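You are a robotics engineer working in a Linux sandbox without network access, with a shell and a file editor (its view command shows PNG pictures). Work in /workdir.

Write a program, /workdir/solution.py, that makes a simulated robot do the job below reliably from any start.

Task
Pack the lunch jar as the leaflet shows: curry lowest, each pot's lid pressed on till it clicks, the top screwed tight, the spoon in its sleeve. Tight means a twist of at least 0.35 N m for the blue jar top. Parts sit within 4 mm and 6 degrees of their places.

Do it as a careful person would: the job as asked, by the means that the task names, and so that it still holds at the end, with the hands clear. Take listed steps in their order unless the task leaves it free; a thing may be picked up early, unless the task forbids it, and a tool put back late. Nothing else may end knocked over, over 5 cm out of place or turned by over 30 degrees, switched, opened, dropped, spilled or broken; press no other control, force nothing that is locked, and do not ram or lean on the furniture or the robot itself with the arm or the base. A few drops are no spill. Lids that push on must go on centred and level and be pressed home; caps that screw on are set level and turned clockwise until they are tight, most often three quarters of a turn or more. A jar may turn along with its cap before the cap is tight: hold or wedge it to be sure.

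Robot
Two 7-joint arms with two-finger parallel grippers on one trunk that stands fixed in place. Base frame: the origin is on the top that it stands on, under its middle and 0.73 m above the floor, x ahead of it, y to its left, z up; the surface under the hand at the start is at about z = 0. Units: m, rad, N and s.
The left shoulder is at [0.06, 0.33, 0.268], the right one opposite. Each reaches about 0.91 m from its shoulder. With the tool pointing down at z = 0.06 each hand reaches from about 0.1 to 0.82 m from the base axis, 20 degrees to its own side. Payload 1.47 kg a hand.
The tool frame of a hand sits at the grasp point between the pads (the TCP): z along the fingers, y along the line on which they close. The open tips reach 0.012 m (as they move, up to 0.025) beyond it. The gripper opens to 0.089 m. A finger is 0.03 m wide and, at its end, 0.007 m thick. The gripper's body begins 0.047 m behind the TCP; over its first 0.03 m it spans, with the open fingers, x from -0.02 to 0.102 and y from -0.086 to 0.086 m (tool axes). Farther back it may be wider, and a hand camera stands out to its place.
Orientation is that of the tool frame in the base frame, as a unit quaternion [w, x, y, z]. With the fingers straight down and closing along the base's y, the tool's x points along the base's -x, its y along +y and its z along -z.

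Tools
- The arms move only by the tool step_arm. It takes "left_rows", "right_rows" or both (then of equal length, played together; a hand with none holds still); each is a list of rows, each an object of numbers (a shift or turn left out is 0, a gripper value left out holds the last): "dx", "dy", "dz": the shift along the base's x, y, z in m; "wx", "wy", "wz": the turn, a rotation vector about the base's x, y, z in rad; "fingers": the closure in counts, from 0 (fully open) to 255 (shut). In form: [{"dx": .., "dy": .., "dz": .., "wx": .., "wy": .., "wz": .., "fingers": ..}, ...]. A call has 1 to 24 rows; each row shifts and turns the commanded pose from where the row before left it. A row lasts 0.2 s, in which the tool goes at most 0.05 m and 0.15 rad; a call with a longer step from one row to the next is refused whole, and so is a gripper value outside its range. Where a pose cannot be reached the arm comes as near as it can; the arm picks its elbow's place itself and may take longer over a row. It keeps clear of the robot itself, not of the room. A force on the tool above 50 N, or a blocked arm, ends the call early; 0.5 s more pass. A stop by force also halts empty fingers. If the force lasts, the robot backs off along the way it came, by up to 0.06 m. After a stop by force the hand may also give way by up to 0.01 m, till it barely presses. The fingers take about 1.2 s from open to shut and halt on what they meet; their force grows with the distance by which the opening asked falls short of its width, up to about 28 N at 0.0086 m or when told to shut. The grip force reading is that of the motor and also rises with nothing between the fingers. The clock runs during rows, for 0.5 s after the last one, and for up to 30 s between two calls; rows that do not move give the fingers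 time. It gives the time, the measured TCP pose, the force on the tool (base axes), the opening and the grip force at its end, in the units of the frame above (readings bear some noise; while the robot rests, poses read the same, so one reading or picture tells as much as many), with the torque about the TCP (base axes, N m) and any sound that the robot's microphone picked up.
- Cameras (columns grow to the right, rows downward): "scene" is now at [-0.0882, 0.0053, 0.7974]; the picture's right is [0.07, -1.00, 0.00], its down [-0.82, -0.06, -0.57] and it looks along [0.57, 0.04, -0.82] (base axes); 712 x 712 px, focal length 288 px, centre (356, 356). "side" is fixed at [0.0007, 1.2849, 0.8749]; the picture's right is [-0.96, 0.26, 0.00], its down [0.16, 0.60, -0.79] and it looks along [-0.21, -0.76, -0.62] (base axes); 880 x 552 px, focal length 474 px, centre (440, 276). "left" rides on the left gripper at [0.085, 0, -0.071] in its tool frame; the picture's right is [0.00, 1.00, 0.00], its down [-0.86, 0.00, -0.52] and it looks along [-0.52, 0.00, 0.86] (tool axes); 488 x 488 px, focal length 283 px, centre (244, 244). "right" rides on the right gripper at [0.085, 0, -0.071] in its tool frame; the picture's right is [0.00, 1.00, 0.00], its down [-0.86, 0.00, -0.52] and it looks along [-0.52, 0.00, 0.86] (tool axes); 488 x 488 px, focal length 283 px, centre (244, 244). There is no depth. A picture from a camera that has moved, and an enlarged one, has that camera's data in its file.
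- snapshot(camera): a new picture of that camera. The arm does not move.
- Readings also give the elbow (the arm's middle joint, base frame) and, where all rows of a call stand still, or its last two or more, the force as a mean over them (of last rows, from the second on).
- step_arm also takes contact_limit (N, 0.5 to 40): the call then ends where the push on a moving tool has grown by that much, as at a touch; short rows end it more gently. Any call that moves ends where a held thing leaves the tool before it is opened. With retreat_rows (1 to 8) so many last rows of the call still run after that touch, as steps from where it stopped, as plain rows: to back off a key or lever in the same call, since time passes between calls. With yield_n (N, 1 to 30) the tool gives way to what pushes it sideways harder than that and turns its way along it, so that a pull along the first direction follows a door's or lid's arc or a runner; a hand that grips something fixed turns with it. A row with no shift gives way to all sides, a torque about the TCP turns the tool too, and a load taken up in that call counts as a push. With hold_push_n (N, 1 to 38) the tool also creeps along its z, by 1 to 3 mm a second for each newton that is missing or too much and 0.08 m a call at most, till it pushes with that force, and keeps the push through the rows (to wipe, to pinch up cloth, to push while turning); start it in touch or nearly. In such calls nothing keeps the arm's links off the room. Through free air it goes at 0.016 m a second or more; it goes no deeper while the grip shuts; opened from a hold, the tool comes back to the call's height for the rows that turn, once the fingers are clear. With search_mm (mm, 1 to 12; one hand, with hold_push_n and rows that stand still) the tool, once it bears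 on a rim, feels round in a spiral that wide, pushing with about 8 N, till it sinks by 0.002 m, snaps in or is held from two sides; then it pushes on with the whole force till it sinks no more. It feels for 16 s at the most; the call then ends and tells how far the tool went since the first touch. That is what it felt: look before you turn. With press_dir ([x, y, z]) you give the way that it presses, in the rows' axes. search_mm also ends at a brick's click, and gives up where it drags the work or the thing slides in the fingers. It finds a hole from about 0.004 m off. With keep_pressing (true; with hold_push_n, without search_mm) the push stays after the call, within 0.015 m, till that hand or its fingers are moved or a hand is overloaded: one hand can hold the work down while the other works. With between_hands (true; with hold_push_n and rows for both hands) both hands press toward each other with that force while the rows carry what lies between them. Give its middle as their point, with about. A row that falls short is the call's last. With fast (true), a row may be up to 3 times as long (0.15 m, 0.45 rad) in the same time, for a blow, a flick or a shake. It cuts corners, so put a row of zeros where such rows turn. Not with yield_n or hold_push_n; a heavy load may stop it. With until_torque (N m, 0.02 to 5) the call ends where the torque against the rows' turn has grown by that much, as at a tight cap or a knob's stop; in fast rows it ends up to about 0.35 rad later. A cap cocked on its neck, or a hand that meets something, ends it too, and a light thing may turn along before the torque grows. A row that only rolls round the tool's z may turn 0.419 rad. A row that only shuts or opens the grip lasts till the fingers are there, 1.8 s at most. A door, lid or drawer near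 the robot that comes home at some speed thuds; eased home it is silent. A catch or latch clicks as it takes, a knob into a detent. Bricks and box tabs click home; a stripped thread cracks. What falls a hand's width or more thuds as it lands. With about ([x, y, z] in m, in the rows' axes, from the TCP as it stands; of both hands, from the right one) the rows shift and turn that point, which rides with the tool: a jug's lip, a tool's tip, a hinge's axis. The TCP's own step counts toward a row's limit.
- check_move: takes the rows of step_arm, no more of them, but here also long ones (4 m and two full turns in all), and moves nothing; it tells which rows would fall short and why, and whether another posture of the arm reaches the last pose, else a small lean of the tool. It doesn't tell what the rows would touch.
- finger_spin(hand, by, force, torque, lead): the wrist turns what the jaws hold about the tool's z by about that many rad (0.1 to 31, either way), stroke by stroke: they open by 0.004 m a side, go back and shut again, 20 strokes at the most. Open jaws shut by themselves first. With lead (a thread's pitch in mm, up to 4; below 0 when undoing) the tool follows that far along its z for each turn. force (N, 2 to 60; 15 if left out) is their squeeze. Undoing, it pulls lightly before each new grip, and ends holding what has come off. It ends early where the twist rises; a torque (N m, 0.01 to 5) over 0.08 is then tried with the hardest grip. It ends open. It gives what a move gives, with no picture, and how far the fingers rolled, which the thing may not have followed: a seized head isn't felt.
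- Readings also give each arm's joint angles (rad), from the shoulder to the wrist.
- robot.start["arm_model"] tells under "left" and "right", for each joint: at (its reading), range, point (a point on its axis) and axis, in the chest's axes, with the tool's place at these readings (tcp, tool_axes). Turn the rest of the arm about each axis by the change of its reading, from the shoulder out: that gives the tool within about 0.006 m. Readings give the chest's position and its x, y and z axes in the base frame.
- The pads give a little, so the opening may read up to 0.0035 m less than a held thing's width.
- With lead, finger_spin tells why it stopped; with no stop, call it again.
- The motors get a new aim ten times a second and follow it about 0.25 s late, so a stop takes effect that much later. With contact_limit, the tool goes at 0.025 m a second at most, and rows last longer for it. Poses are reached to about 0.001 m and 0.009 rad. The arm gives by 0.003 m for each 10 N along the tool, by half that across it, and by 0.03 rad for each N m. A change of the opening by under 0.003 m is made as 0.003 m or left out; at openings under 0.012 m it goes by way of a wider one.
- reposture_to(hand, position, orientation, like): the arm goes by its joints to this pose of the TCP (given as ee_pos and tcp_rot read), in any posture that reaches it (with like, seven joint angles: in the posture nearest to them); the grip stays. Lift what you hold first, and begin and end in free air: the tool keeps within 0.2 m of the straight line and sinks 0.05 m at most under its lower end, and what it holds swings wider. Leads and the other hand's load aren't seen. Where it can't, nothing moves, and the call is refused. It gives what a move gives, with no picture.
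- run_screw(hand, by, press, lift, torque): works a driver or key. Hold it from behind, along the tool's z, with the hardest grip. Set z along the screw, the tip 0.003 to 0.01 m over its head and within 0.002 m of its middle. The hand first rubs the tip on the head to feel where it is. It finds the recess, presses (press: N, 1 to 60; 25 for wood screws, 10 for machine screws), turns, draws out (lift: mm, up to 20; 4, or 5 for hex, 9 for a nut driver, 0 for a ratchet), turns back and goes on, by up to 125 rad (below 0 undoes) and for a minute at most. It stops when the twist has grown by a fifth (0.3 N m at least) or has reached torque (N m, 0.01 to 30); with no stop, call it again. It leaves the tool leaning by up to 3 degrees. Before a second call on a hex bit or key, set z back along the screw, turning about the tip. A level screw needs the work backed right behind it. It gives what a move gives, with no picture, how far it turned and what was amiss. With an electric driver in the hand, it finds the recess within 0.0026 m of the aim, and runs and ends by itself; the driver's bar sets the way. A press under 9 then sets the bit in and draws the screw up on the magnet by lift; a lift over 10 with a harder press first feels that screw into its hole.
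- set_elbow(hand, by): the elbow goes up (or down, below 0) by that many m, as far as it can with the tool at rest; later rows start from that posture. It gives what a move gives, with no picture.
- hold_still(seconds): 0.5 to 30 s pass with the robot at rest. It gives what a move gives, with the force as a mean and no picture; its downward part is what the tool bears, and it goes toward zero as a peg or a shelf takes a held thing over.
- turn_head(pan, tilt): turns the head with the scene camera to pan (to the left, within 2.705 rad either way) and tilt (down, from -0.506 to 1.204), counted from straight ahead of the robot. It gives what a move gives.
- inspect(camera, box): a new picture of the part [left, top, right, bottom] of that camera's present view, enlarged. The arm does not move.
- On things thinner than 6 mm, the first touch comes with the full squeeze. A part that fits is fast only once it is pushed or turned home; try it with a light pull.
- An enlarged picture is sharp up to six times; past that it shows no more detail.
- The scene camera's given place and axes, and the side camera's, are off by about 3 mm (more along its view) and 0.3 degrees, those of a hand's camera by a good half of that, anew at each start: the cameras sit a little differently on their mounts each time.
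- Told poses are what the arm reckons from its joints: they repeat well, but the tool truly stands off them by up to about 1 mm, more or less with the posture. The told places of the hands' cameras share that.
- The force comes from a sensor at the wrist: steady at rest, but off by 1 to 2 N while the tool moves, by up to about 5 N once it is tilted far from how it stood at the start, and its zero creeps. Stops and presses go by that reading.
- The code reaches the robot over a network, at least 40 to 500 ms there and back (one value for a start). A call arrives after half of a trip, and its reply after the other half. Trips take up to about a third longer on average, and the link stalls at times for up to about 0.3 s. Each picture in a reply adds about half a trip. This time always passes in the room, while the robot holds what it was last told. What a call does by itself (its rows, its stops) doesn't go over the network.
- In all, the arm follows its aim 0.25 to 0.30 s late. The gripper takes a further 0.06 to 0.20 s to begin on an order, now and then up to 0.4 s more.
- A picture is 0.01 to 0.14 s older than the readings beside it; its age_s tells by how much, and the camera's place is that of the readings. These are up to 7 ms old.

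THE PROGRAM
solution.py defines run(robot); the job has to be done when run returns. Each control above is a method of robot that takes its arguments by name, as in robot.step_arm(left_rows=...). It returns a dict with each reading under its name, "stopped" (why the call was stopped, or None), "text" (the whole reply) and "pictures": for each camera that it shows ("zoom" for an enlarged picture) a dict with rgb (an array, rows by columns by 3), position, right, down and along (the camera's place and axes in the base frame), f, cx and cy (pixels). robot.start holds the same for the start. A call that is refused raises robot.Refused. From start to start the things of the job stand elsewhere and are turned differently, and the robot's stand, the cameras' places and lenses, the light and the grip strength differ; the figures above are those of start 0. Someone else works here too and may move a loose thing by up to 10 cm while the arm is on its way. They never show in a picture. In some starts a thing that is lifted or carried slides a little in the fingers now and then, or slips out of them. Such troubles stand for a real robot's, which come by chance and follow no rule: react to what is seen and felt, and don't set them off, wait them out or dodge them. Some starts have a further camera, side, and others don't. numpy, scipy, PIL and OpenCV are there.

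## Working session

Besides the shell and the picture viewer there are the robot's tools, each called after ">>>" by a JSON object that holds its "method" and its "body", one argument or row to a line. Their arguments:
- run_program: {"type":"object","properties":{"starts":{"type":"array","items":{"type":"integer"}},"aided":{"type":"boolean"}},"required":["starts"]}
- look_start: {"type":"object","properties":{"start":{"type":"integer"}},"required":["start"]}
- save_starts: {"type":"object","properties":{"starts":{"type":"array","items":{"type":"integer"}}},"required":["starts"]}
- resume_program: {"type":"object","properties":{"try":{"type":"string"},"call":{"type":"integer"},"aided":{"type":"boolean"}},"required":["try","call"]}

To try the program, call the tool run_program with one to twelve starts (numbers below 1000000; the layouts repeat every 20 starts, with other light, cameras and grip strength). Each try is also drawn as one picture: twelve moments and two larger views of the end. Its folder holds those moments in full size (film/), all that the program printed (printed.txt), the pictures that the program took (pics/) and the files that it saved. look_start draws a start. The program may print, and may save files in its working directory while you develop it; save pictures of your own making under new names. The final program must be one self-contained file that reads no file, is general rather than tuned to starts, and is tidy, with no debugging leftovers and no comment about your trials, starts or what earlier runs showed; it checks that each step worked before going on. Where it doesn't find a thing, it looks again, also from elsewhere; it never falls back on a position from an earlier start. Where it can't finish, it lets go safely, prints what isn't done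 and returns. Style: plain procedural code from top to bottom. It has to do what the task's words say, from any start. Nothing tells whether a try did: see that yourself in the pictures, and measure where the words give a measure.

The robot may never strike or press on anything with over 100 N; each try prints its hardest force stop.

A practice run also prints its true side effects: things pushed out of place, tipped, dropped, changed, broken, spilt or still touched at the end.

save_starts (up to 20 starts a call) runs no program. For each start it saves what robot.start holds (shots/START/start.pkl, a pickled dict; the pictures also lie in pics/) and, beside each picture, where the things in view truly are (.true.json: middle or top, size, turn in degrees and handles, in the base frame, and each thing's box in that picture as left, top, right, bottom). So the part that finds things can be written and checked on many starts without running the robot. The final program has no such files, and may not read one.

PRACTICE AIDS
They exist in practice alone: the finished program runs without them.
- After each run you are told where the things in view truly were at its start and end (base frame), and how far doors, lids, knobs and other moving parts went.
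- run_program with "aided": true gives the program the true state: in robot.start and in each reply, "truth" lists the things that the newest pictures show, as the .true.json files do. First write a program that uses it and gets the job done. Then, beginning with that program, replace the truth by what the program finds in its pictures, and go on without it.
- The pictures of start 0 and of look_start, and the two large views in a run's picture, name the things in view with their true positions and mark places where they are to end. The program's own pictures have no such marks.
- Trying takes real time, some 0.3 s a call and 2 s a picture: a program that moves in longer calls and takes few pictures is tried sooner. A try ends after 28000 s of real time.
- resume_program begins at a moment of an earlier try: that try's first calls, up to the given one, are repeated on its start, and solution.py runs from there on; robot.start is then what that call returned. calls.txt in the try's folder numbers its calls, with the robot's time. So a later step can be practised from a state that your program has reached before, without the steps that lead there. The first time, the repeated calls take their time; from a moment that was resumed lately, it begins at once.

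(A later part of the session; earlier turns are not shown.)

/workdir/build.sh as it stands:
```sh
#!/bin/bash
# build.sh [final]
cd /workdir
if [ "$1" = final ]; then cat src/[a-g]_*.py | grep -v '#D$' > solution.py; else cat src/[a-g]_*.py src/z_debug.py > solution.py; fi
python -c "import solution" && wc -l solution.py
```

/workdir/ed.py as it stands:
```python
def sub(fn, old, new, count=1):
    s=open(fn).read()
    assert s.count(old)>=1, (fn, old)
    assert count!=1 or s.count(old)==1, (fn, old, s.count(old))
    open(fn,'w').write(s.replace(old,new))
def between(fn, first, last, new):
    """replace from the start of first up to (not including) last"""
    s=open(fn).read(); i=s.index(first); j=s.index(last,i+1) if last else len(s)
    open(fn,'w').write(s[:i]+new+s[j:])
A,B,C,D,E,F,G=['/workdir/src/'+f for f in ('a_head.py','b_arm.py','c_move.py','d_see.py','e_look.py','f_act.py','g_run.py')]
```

```bash
cd /workdir && ./build.sh final && md5sum solution.py && awk 'length>120{print FILENAME": "FNR": "length}' solution.py; grep -nE "dbg|#D|trace\(|begin\(|TRUTH|truth|open\(" solution.py; python -m pyflakes solution.py 2>/dev/null; python - <<'E'
import ast,re,collections
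src=open('/workdir/solution.py').read()
t=ast.parse(src)
names=collections.Counter(re.findall(r'[A-Za-z_][A-Za-z_0-9]*',src))
top=[]
for n in t.body:
    if isinstance(n,ast.FunctionDef): top.append(n.name)
    elif isinstance(n,ast.Assign):
        for tg in n.targets: top+= [x.id for x in ast.walk(tg) if isinstance(x,ast.Name)]
print('unused top-level:',[n for n in top if names[n]<2])
for f in t.body:
    if isinstance(f,ast.FunctionDef):
        st={x.id for x in ast.walk(f) if isinstance(x,ast.Name) and isinstance(x.ctx,ast.Store)}|{a.arg for a in f.args.args}
        ld={x.id for x in ast.walk(f) if isinstance(x,ast.Name) and isinstance(x.ctx,ast.Load)}
        if st-ld-{'_'}: print(f.name,st-ld-{'_'})
        import builtins
        und=ld-st-set(top)-set(dir(builtins))-{'np','cv2','Rotation'}-{a.arg for x in ast.walk(f) if isinstance(x,ast.Lambda) for a in x.args.args}-{f.args.kwarg.arg if f.args.kwarg else ''}-{x.name for x in ast.walk(f) if isinstance(x,ast.ExceptHandler)}
        if und: print('undefined',f.name,und)
E
grep -n "#" solution.py | cut -c1-160 | grep -v "\-\-\-\-" | head -50
```

```text
1539 solution.py
3a44c8a9530c74b6c6eb2817180d4bf1  solution.py
unused top-level: ['run']
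12:ORDER = ("yellow", "green", "red")   # curry, rice, relish
15:# Sizes of the parts, in metres.
25:TOP_START, TOP_SEAT, THREAD_PITCH = 0.100, 0.0925, 0.004   # the top's foot over the jar's: set on, and tight
32:TIGHTENING = 0.55   # N m, well over the 0.35 that counts as tight
33:TROUBLES = 10       # so many are put up with before the job is given up
35:# How colour changes across an edge, as a step in the logarithms of red, green and blue.
39:COLOUR_RANGE = {   # hue in degrees with its spread, and the least saturation
41:TABLE = ((0.08, -0.56), (0.62, 0.62))   # the part of the table that is searched
42:BATCH = 200   # so many poses are scored at once, which bounds the memory used
43:LOOKOUTS = ((0, 0.0), (1, 0.0), (-1, 0.0), (1, 2.5), (-1, -2.5))   # the board's end, and the camera's side
45:# The robot.
49:TIP_REACH = 0.024        # how far the half-shut fingertips stand out from the TCP
50:SPOON_GRIP = 0.118       # how far the TCP is from the spoon's tip when the pads hold its bowl
51:HANDOVER = np.array([0.4, 0.0, 0.24])   # free air between the arms
52:DEEPEST_IN_JAR = 0.033   # how far the TCP can go under the jar's rim before the fingers' links meet it
54:          (0.02, 0.0, -0.047), (0.02, 0.055, -0.047)]   # half width, way out from the pad, z
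55:ELBOW_ROOM = {"left": 0.34, "right": 0.14}   # the right arm has a wall beside it
56:PARKED = np.array([0.0, -0.8, 0.0, 1.3, 0.0, 1.7])   # joint angles, but for the wrist's roll
61:ANY_YAW = [(yaw, 0) for yaw in YAWS]   # yaws to choose from, each with its cost
63:readings = {}     # the robot's latest readings
64:arms = {}         # each arm's model and its camera's mounting error
65:head_error = np.zeros(3)   # how far off the head camera sees things
66:world = {}        # where each thing was last seen: the middle of its foot, and its axes
67:held = {}         # what is in a hand, and how it sits in the tool's axes
68:resting_on = {}   # for each thing that has been put in its place, what it is in or on
69:fastened = set()  # the lids that have clicked, and the top once it is tight
70:lost = set(ROUND_THINGS)   # the things that have to be found anew
71:fallen = set()    # the things that have slipped from the fingers and not been taken again
72:sounds = []       # what the microphone has picked up
73:tried = []        # the plans made so far, so that a second try comes from another side
261:    points += [(0.0, sy * (half + 0.044), -0.04) for sy in (-1, 1)]   # the fingers' knuckles
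262:    points += [(x, y, z) for x in (0.07, 0.102) for y in (-0.02, 0.02) for z in (-0.055, -0.095)]   # the camera
312:    cramped = (joints[:, 3] > 3.0) & (np.abs(joints[:, 2]) > 0.5)   # the arm may then swing its elbow round
313:    bent_back = joints[:, 5] < 0.1                                  # and then its wrist
498:# An edge is a row of four vectors: a point, the edge's direction, the side that it shows
499:# from (zero: any) and the colour on its left less that on its right.
1464:    lowest = TOP_SEAT + TOP_DISC + 0.004 + TIP_REACH - SPOON_GRIP   # the fingertips stay over the top
1470:    set_fingers(robot, hand, 0.0)   # a pinch at the end of its bowl sets the spoon square in the slotgrep: warning: stray \ before -
grep: warning: stray \ before -
grep: warning: stray \ before -
```

```bash
cd /workdir && python - <<'E'
from ed import *
sub(B,"    bent_back = joints[:, 5] < 0.1                                  # and then its wrist\n","    bent_back = joints[:, 5] < 0.1   # the wrist may then flip over\n")
E
./build.sh final && md5sum solution.py && cp solution.py solution_b_backup.txt
```

```text
1539 solution.py
5aedefa01d32c835dd9f343d82d6240d  solution.py
```

>>> {"method": "run_program", "body": {
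  "starts": [320,321,322,323,324,325,326,327,328,329,330,331]
}}

```text
start 320: the program ran to its end; ended at 528 s after 275 calls; force stops 0; side effects: none; picture: runs/064_start320/film.png
truly, at the start (base frame, m): lunch jar middle [0.265, -0.007, 0.064], turned -90.0 degrees; yellow curry pot middle [0.235, 0.125, 0.032], turned -90.0 degrees; green rice pot middle [0.355, 0.134, 0.03], turned 89.0 degrees; red relish pot middle [0.235, -0.145, 0.025], turned -90.0 degrees; lunch spoon middle [0.365, -0.264, 0.076], turned -90.0 degrees; yellow pot lid middle [0.235, 0.25, 0.019], turned -90.0 degrees; green pot lid middle [0.371, 0.268, 0.019], turned 39.0 degrees; red pot lid middle [0.235, -0.268, 0.019], turned -90.0 degrees; blue jar top middle [0.379, -0.156, 0.039], turned 175.0 degrees; hand mill leaflet middle [0.577, -0.22, 0.133], turned -90.0 degrees; lunch jar leaflet middle [0.567, 0.284, 0.133], turned -92.0 degrees; beech board middle [0.3, 0.0, 0.021], turned -90.0 degrees
truly, at the end (base frame, m): lunch jar middle [0.264, -0.006, 0.064], turned -92.0 degrees; yellow curry pot middle [0.264, 0.002, 0.04], turned -94.0 degrees; green rice pot middle [0.265, 0.001, 0.083], turned -4.0 degrees; red relish pot middle [0.265, 0.001, 0.118], turned -92.0 degrees; lunch spoon middle [0.262, -0.058, 0.088], turned -92.0 degrees; yellow pot lid middle [0.264, 0.002, 0.058], turned -92.0 degrees; green pot lid middle [0.265, 0.001, 0.098], turned -92.0 degrees; red pot lid middle [0.265, 0.001, 0.128], turned -92.0 degrees; blue jar top middle [0.265, 0.001, 0.131], turned -153.0 degrees

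start 321: the program ran to its end; ended at 498 s after 272 calls; force stops 0; side effects: none; picture: runs/064_start321/film.png
truly, at the start (base frame, m): lunch jar middle [0.339, -0.062, 0.064], turned -165.0 degrees; yellow curry pot middle [0.235, 0.075, 0.032], turned -90.0 degrees; green rice pot middle [0.415, 0.067, 0.03], turned 93.0 degrees; red relish pot middle [0.235, -0.195, 0.025], turned -90.0 degrees; lunch spoon middle [0.365, -0.314, 0.076], turned -90.0 degrees; yellow pot lid middle [0.245, 0.252, 0.019], turned 59.0 degrees; green pot lid middle [0.414, 0.243, 0.019], turned -91.0 degrees; red pot lid middle [0.267, -0.351, 0.019], turned 6.0 degrees; blue jar top middle [0.391, -0.198, 0.039], turned -84.0 degrees; hand mill leaflet middle [0.577, -0.27, 0.133], turned -90.0 degrees; beech board middle [0.3, -0.05, 0.021], turned -90.0 degrees; lunch jar leaflet middle [0.577, 0.17, 0.133], turned -90.0 degrees
truly, at the end (base frame, m): lunch jar middle [0.34, -0.061, 0.064], turned -166.0 degrees; yellow curry pot middle [0.347, -0.06, 0.04], turned -136.0 degrees; green rice pot middle [0.347, -0.06, 0.082], turned 47.0 degrees; red relish pot middle [0.347, -0.059, 0.117], turned 44.0 degrees; lunch spoon middle [0.29, -0.074, 0.088], turned -167.0 degrees; yellow pot lid middle [0.347, -0.059, 0.057], turned 14.0 degrees; green pot lid middle [0.347, -0.06, 0.097], turned -166.0 degrees; red pot lid middle [0.347, -0.059, 0.127], turned -166.0 degrees; blue jar top middle [0.346, -0.059, 0.131], turned -49.0 degrees

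start 322: the program ran to its end; ended at 512 s after 282 calls; force stops 0; side effects: none; picture: runs/064_start322/film.png
truly, at the start (base frame, m): lunch jar middle [0.315, 0.043, 0.064], turned -90.0 degrees; yellow curry pot middle [0.285, 0.175, 0.032], turned -90.0 degrees; green rice pot middle [0.442, 0.078, 0.03], turned -24.0 degrees; red relish pot middle [0.285, -0.095, 0.025], turned -90.0 degrees; lunch spoon middle [0.415, -0.214, 0.076], turned -90.0 degrees; yellow pot lid middle [0.23, 0.286, 0.019], turned -170.0 degrees; green pot lid middle [0.457, 0.282, 0.019], turned 90.0 degrees; red pot lid middle [0.207, -0.223, 0.016], turned -79.0 degrees; blue jar top middle [0.439, -0.121, 0.039], turned -171.0 degrees; hand mill leaflet middle [0.627, -0.17, 0.133], turned -90.0 degrees; beech board middle [0.35, 0.05, 0.021], turned -90.0 degrees; lunch jar leaflet middle [0.629, 0.314, 0.133], turned -90.0 degrees
truly, at the end (base frame, m): lunch jar middle [0.315, 0.044, 0.064], turned -91.0 degrees; yellow curry pot middle [0.315, 0.052, 0.04], turned -92.0 degrees; green rice pot middle [0.315, 0.051, 0.082], turned -146.0 degrees; red relish pot middle [0.316, 0.052, 0.117], turned -1.0 degrees; lunch spoon middle [0.314, -0.007, 0.088], turned -91.0 degrees; yellow pot lid middle [0.315, 0.052, 0.057], turned -91.0 degrees; green pot lid middle [0.315, 0.051, 0.097], turned -91.0 degrees; red pot lid middle [0.316, 0.052, 0.127], turned -91.0 degrees; blue jar top middle [0.315, 0.051, 0.131], turned -135.0 degrees
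Trouble: the red lid is not where it was

start 323: the program ran to its end; ended at 554 s after 276 calls; force stops 0; side effects: none; picture: runs/064_start323/film.png
truly, at the start (base frame, m): lunch jar middle [0.313, 0.042, 0.064], turned -90.0 degrees; yellow curry pot middle [0.283, 0.174, 0.032], turned -90.0 degrees; green rice pot middle [0.448, 0.077, 0.03], turned -123.0 degrees; red relish pot middle [0.283, -0.096, 0.025], turned -90.0 degrees; lunch spoon middle [0.413, -0.215, 0.076], turned -90.0 degrees; yellow pot lid middle [0.266, 0.316, 0.019], turned -124.0 degrees; green pot lid middle [0.443, 0.361, 0.019], turned -137.0 degrees; red pot lid middle [0.236, -0.262, 0.019], turned -139.0 degrees; blue jar top middle [0.413, -0.096, 0.039], turned -90.0 degrees; lunch jar leaflet middle [0.627, 0.27, 0.133], turned -90.0 degrees; beech board middle [0.348, 0.049, 0.021], turned -90.0 degrees; hand mill leaflet middle [0.627, -0.17, 0.133], turned -90.0 degrees
truly, at the end (base frame, m): lunch jar middle [0.313, 0.044, 0.064], turned -92.0 degrees; yellow curry pot middle [0.313, 0.051, 0.04], turned -91.0 degrees; green rice pot middle [0.314, 0.051, 0.082], turned -131.0 degrees; red relish pot middle [0.313, 0.051, 0.117], turned -92.0 degrees; lunch spoon middle [0.31, -0.007, 0.088], turned -92.0 degrees; yellow pot lid middle [0.313, 0.051, 0.057], turned -92.0 degrees; green pot lid middle [0.314, 0.051, 0.097], turned -92.0 degrees; red pot lid middle [0.313, 0.051, 0.127], turned 88.0 degrees; blue jar top middle [0.313, 0.051, 0.131], turned -56.0 degrees

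start 324: the program ran to its end; ended at 648 s after 337 calls; force stops 0; side effects: none; picture: runs/064_start324/film.png
truly, at the start (base frame, m): lunch jar middle [0.265, 0.043, 0.064], turned -90.0 degrees; yellow curry pot middle [0.235, 0.175, 0.032], turned -90.0 degrees; green rice pot middle [0.398, 0.194, 0.03], turned -52.0 degrees; red relish pot middle [0.235, -0.095, 0.025], turned -90.0 degrees; lunch spoon middle [0.365, -0.214, 0.076], turned -90.0 degrees; yellow pot lid middle [0.228, 0.311, 0.019], turned 86.0 degrees; green pot lid middle [0.345, 0.334, 0.019], turned 12.0 degrees; red pot lid middle [0.24, -0.253, 0.019], turned -141.0 degrees; blue jar top middle [0.365, -0.095, 0.039], turned -90.0 degrees; hand mill leaflet middle [0.577, -0.17, 0.133], turned -90.0 degrees; lunch jar leaflet middle [0.577, 0.27, 0.133], turned -90.0 degrees; beech board middle [0.3, 0.05, 0.021], turned -90.0 degrees
truly, at the end (base frame, m): lunch jar middle [0.264, 0.048, 0.064], turned -95.0 degrees; green rice pot middle [0.264, 0.055, 0.082], turned -147.0 degrees; red relish pot middle [0.264, 0.054, 0.117], turned -65.0 degrees; lunch spoon middle [0.259, -0.004, 0.088], turned -95.0 degrees; yellow pot lid middle [0.264, 0.054, 0.057], turned 84.0 degrees; green pot lid middle [0.264, 0.055, 0.097], turned -95.0 degrees; red pot lid middle [0.264, 0.054, 0.127], turned -96.0 degrees; blue jar top middle [0.264, 0.055, 0.131], turned -64.0 degrees
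Trouble: the green lid is not where it was
Trouble: the green lid slipped from the fingers
Trouble: the red lid slipped from the fingers

start 325: the program ran to its end; ended at 524 s after 269 calls; force stops 0; side effects: none; picture: runs/064_start325/film.png
truly, at the start (base frame, m): lunch jar middle [0.315, -0.057, 0.064], turned -90.0 degrees; yellow curry pot middle [0.285, 0.075, 0.032], turned -90.0 degrees; green rice pot middle [0.448, -0.055, 0.03], turned -158.0 degrees; red relish pot middle [0.285, -0.195, 0.025], turned -90.0 degrees; lunch spoon middle [0.415, -0.314, 0.076], turned -90.0 degrees; yellow pot lid middle [0.319, 0.247, 0.019], turned -19.0 degrees; green pot lid middle [0.444, 0.274, 0.019], turned 91.0 degrees; red pot lid middle [0.306, -0.352, 0.019], turned -147.0 degrees; blue jar top middle [0.415, -0.195, 0.039], turned -90.0 degrees; beech board middle [0.35, -0.05, 0.021], turned -90.0 degrees; lunch jar leaflet middle [0.627, 0.214, 0.133], turned -92.0 degrees; hand mill leaflet middle [0.627, -0.27, 0.133], turned -90.0 degrees
truly, at the end (base frame, m): lunch jar middle [0.316, -0.056, 0.064], turned -92.0 degrees; yellow curry pot middle [0.316, -0.048, 0.04], turned -92.0 degrees; green rice pot middle [0.316, -0.049, 0.082], turned 140.0 degrees; red relish pot middle [0.316, -0.048, 0.117], turned -92.0 degrees; lunch spoon middle [0.314, -0.107, 0.088], turned -92.0 degrees; yellow pot lid middle [0.316, -0.048, 0.057], turned 88.0 degrees; green pot lid middle [0.316, -0.049, 0.097], turned -92.0 degrees; red pot lid middle [0.316, -0.048, 0.127], turned -92.0 degrees; blue jar top middle [0.316, -0.049, 0.131], turned -56.0 degrees

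start 326: the program ran to its end; ended at 544 s after 291 calls; force stops 0; side effects: none; picture: runs/064_start326/film.png
truly, at the start (base frame, m): lunch jar middle [0.312, -0.067, 0.064], turned -91.0 degrees; yellow curry pot middle [0.283, 0.065, 0.032], turned -91.0 degrees; green rice pot middle [0.445, 0.105, 0.03], turned -15.0 degrees; red relish pot middle [0.28, -0.205, 0.025], turned -91.0 degrees; lunch spoon middle [0.409, -0.325, 0.076], turned -91.0 degrees; yellow pot lid middle [0.247, 0.183, 0.019], turned -158.0 degrees; green pot lid middle [0.413, 0.23, 0.019], turned 87.0 degrees; red pot lid middle [0.326, -0.369, 0.019], turned -173.0 degrees; blue jar top middle [0.453, -0.122, 0.039], turned -87.0 degrees; beech board middle [0.347, -0.06, 0.021], turned -91.0 degrees; lunch jar leaflet middle [0.627, 0.215, 0.133], turned -90.0 degrees; hand mill leaflet middle [0.627, -0.27, 0.133], turned -90.0 degrees
truly, at the end (base frame, m): lunch jar middle [0.312, -0.066, 0.064], turned -90.0 degrees; yellow curry pot middle [0.312, -0.058, 0.04], turned -90.0 degrees; green rice pot middle [0.313, -0.059, 0.082], turned -19.0 degrees; red relish pot middle [0.313, -0.059, 0.117], turned -60.0 degrees; lunch spoon middle [0.313, -0.117, 0.088], turned -89.0 degrees; yellow pot lid middle [0.312, -0.058, 0.057], turned -90.0 degrees; green pot lid middle [0.313, -0.059, 0.097], turned 91.0 degrees; red pot lid middle [0.313, -0.059, 0.127], turned -90.0 degrees; blue jar top middle [0.312, -0.059, 0.131], turned -56.0 degrees
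Trouble: the green lid slipped from the fingers

start 327: the program ran to its end; ended at 728 s after 365 calls; force stops 0; side effects: none; picture: runs/064_start327/film.png
truly, at the start (base frame, m): lunch jar middle [0.315, -0.057, 0.064], turned -90.0 degrees; yellow curry pot middle [0.285, 0.075, 0.032], turned -90.0 degrees; green rice pot middle [0.441, 0.071, 0.03], turned -90.0 degrees; red relish pot middle [0.285, -0.195, 0.025], turned -90.0 degrees; lunch spoon middle [0.415, -0.314, 0.076], turned -90.0 degrees; yellow pot lid middle [0.278, 0.263, 0.019], turned -35.0 degrees; green pot lid middle [0.436, 0.261, 0.019], turned -164.0 degrees; red pot lid middle [0.294, -0.365, 0.019], turned 39.0 degrees; blue jar top middle [0.439, -0.216, 0.039], turned 70.0 degrees; hand mill leaflet middle [0.627, -0.27, 0.133], turned -90.0 degrees; lunch jar leaflet middle [0.606, 0.205, 0.133], turned -89.0 degrees; beech board middle [0.35, -0.05, 0.021], turned -90.0 degrees
truly, at the end (base frame, m): lunch jar middle [0.314, -0.055, 0.064], turned -90.0 degrees; yellow curry pot middle [0.315, -0.048, 0.04], turned -90.0 degrees; green rice pot middle [0.316, -0.049, 0.082], turned -1.0 degrees; red relish pot middle [0.314, -0.048, 0.117], turned -91.0 degrees; lunch spoon middle [0.315, -0.107, 0.088], turned -91.0 degrees; yellow pot lid middle [0.315, -0.048, 0.057], turned 89.0 degrees; green pot lid middle [0.316, -0.049, 0.097], turned -91.0 degrees; red pot lid middle [0.314, -0.048, 0.127], turned 89.0 degrees; blue jar top middle [0.315, -0.048, 0.131], turned 107.0 degrees
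Trouble: the green lid slipped from the fingers
Trouble: the spoon slipped from the fingers

start 328: the program ran to its end; ended at 545 s after 283 calls; force stops 0; side effects: none; picture: runs/064_start328/film.png
truly, at the start (base frame, m): lunch jar middle [0.315, -0.007, 0.064], turned -90.0 degrees; yellow curry pot middle [0.285, 0.125, 0.032], turned -90.0 degrees; green rice pot middle [0.451, 0.082, 0.03], turned -156.0 degrees; red relish pot middle [0.289, -0.168, 0.025], turned 164.0 degrees; lunch spoon middle [0.415, -0.264, 0.076], turned -90.0 degrees; yellow pot lid middle [0.278, 0.265, 0.019], turned -100.0 degrees; green pot lid middle [0.457, 0.286, 0.019], turned 162.0 degrees; red pot lid middle [0.26, -0.293, 0.019], turned -81.0 degrees; blue jar top middle [0.45, -0.064, 0.039], turned 93.0 degrees; beech board middle [0.35, 0.0, 0.021], turned -90.0 degrees; lunch jar leaflet middle [0.627, 0.22, 0.133], turned -90.0 degrees; hand mill leaflet middle [0.627, -0.22, 0.133], turned -90.0 degrees
truly, at the end (base frame, m): lunch jar middle [0.316, -0.006, 0.064], turned -91.0 degrees; yellow curry pot middle [0.316, 0.001, 0.04], turned -92.0 degrees; green rice pot middle [0.316, 0.0, 0.082], turned 172.0 degrees; red relish pot middle [0.316, 0.001, 0.117], turned 133.0 degrees; lunch spoon middle [0.314, -0.058, 0.088], turned -91.0 degrees; yellow pot lid middle [0.316, 0.001, 0.057], turned -92.0 degrees; green pot lid middle [0.316, 0.0, 0.097], turned 89.0 degrees; red pot lid middle [0.316, 0.001, 0.127], turned -91.0 degrees; blue jar top middle [0.316, 0.001, 0.131], turned 128.0 degrees
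Trouble: the yellow lid is not where it was

start 329: the program ran to its end; ended at 598 s after 295 calls; force stops 0; side effects: none; picture: runs/064_start329/film.png
truly, at the start (base frame, m): lunch jar middle [0.265, 0.093, 0.064], turned -90.0 degrees; yellow curry pot middle [0.235, 0.225, 0.032], turned -90.0 degrees; green rice pot middle [0.4, 0.202, 0.03], turned -145.0 degrees; red relish pot middle [0.235, -0.045, 0.025], turned -90.0 degrees; lunch spoon middle [0.365, -0.164, 0.076], turned -90.0 degrees; yellow pot lid middle [0.201, 0.408, 0.019], turned -54.0 degrees; green pot lid middle [0.341, 0.417, 0.019], turned -61.0 degrees; red pot lid middle [0.272, -0.182, 0.019], turned -69.0 degrees; blue jar top middle [0.365, -0.045, 0.039], turned -90.0 degrees; hand mill leaflet middle [0.577, -0.12, 0.133], turned -90.0 degrees; beech board middle [0.3, 0.1, 0.021], turned -90.0 degrees; lunch jar leaflet middle [0.577, 0.32, 0.133], turned -90.0 degrees
truly, at the end (base frame, m): lunch jar middle [0.268, 0.093, 0.064], turned -95.0 degrees; yellow curry pot middle [0.268, 0.101, 0.04], turned -65.0 degrees; green rice pot middle [0.268, 0.1, 0.082], turned -120.0 degrees; red relish pot middle [0.269, 0.1, 0.117], turned -125.0 degrees; lunch spoon middle [0.263, 0.042, 0.088], turned -95.0 degrees; yellow pot lid middle [0.268, 0.101, 0.057], turned 85.0 degrees; green pot lid middle [0.268, 0.1, 0.097], turned -95.0 degrees; red pot lid middle [0.269, 0.1, 0.127], turned -95.0 degrees; blue jar top middle [0.268, 0.1, 0.131], turned -64.0 degrees
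Trouble: the fingers did not close on the yellow lid

start 330: the program ran to its end; ended at 498 s after 270 calls; force stops 0; side effects: none; picture: runs/064_start330/film.png
truly, at the start (base frame, m): lunch jar middle [0.343, -0.048, 0.064], turned -87.0 degrees; yellow curry pot middle [0.283, 0.092, 0.032], turned -89.0 degrees; green rice pot middle [0.413, 0.094, 0.03], turned -89.0 degrees; red relish pot middle [0.287, -0.178, 0.025], turned -89.0 degrees; lunch spoon middle [0.419, -0.296, 0.076], turned -89.0 degrees; yellow pot lid middle [0.282, 0.217, 0.019], turned -89.0 degrees; green pot lid middle [0.432, 0.249, 0.019], turned 108.0 degrees; red pot lid middle [0.216, -0.301, 0.017], turned -121.0 degrees; blue jar top middle [0.417, -0.176, 0.039], turned -89.0 degrees; hand mill leaflet middle [0.627, -0.27, 0.133], turned -90.0 degrees; beech board middle [0.35, -0.032, 0.021], turned -89.0 degrees; lunch jar leaflet middle [0.611, 0.186, 0.133], turned -92.0 degrees
truly, at the end (base frame, m): lunch jar middle [0.343, -0.048, 0.064], turned -83.0 degrees; yellow curry pot middle [0.343, -0.041, 0.04], turned 155.0 degrees; green rice pot middle [0.343, -0.041, 0.082], turned -143.0 degrees; red relish pot middle [0.343, -0.041, 0.117], turned 5.0 degrees; lunch spoon middle [0.349, -0.101, 0.088], turned -83.0 degrees; yellow pot lid middle [0.343, -0.041, 0.057], turned 97.0 degrees; green pot lid middle [0.343, -0.041, 0.097], turned 96.0 degrees; red pot lid middle [0.343, -0.041, 0.127], turned -84.0 degrees; blue jar top middle [0.342, -0.041, 0.131], turned -50.0 degrees

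start 331: the program ran to its end; ended at 618 s after 306 calls; force stops 0; side effects: none; picture: runs/064_start331/film.png
truly, at the start (base frame, m): lunch jar middle [0.338, 0.064, 0.064], turned 8.0 degrees; yellow curry pot middle [0.289, 0.185, 0.032], turned -90.0 degrees; green rice pot middle [0.419, 0.184, 0.03], turned -90.0 degrees; red relish pot middle [0.287, -0.085, 0.025], turned -90.0 degrees; lunch spoon middle [0.416, -0.206, 0.076], turned -90.0 degrees; yellow pot lid middle [0.266, 0.341, 0.019], turned 140.0 degrees; green pot lid middle [0.404, 0.305, 0.019], turned 166.0 degrees; red pot lid middle [0.212, -0.213, 0.017], turned 23.0 degrees; blue jar top middle [0.417, -0.086, 0.039], turned -90.0 degrees; lunch jar leaflet middle [0.625, 0.299, 0.133], turned -88.0 degrees; hand mill leaflet middle [0.627, -0.17, 0.133], turned -90.0 degrees; beech board middle [0.353, 0.059, 0.021], turned -90.0 degrees
truly, at the end (base frame, m): lunch jar middle [0.339, 0.065, 0.064], turned 12.0 degrees; yellow curry pot middle [0.332, 0.064, 0.04], turned 162.0 degrees; green rice pot middle [0.332, 0.063, 0.082], turned -113.0 degrees; red relish pot middle [0.333, 0.064, 0.117], turned -78.0 degrees; lunch spoon middle [0.391, 0.077, 0.088], turned 12.0 degrees; yellow pot lid middle [0.332, 0.064, 0.057], turned -168.0 degrees; green pot lid middle [0.332, 0.063, 0.097], turned -167.0 degrees; red pot lid middle [0.333, 0.064, 0.127], turned 12.0 degrees; blue jar top middle [0.332, 0.064, 0.131], turned -51.0 degrees
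Trouble: the green lid did not go into its pot
Trouble: the green lid slipped from the fingers
```

View /workdir/runs/064_start327/film.png

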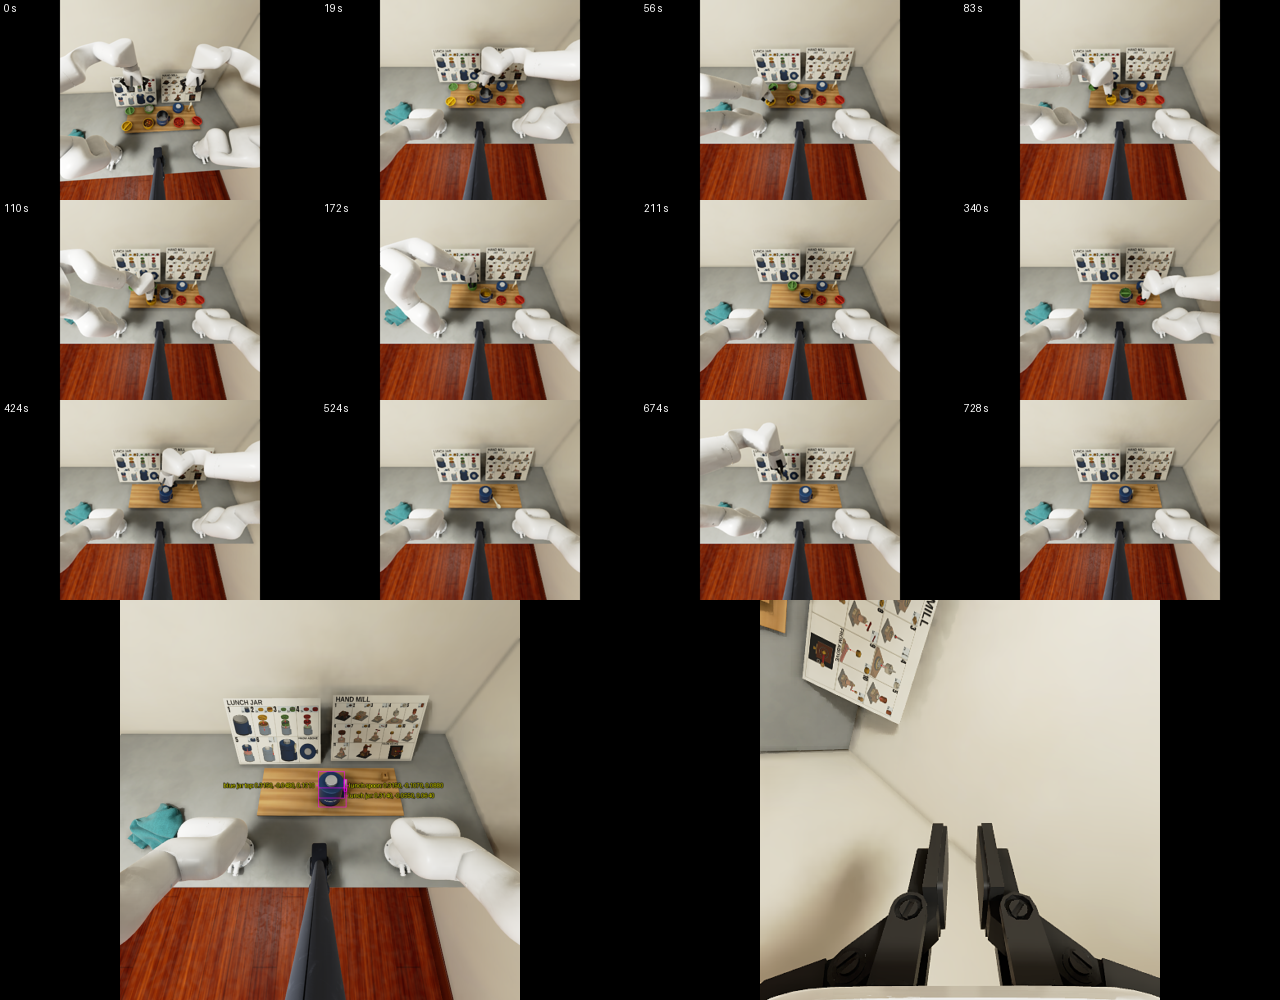

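```bash
cd /workdir; ls runs/064_start327; cat runs/064_start327/printed.txt | cut -c1-200 | tail -8; grep -c . runs/064_start327/calls.txt; grep -v "s [a-z_]*$" runs/064_start327/calls.txt | head -5
```

```text
calls.txt
film
film.png
pics
printed.txt
solution.py
Trouble: the green lid slipped from the fingers
Trouble: the spoon slipped from the fingers
365
```

```bash
cd /workdir && md5sum solution.py solution_b_backup.txt && wc -l solution.py && python3 -m py_compile solution.py && echo compiled && grep -nE "open\(|pickle|truth|np\.load|imread|imwrite|\.save\(" solution.py | head
```

```text
5aedefa01d32c835dd9f343d82d6240d  solution.py
5aedefa01d32c835dd9f343d82d6240d  solution_b_backup.txt
1539 solution.py
compiled
```

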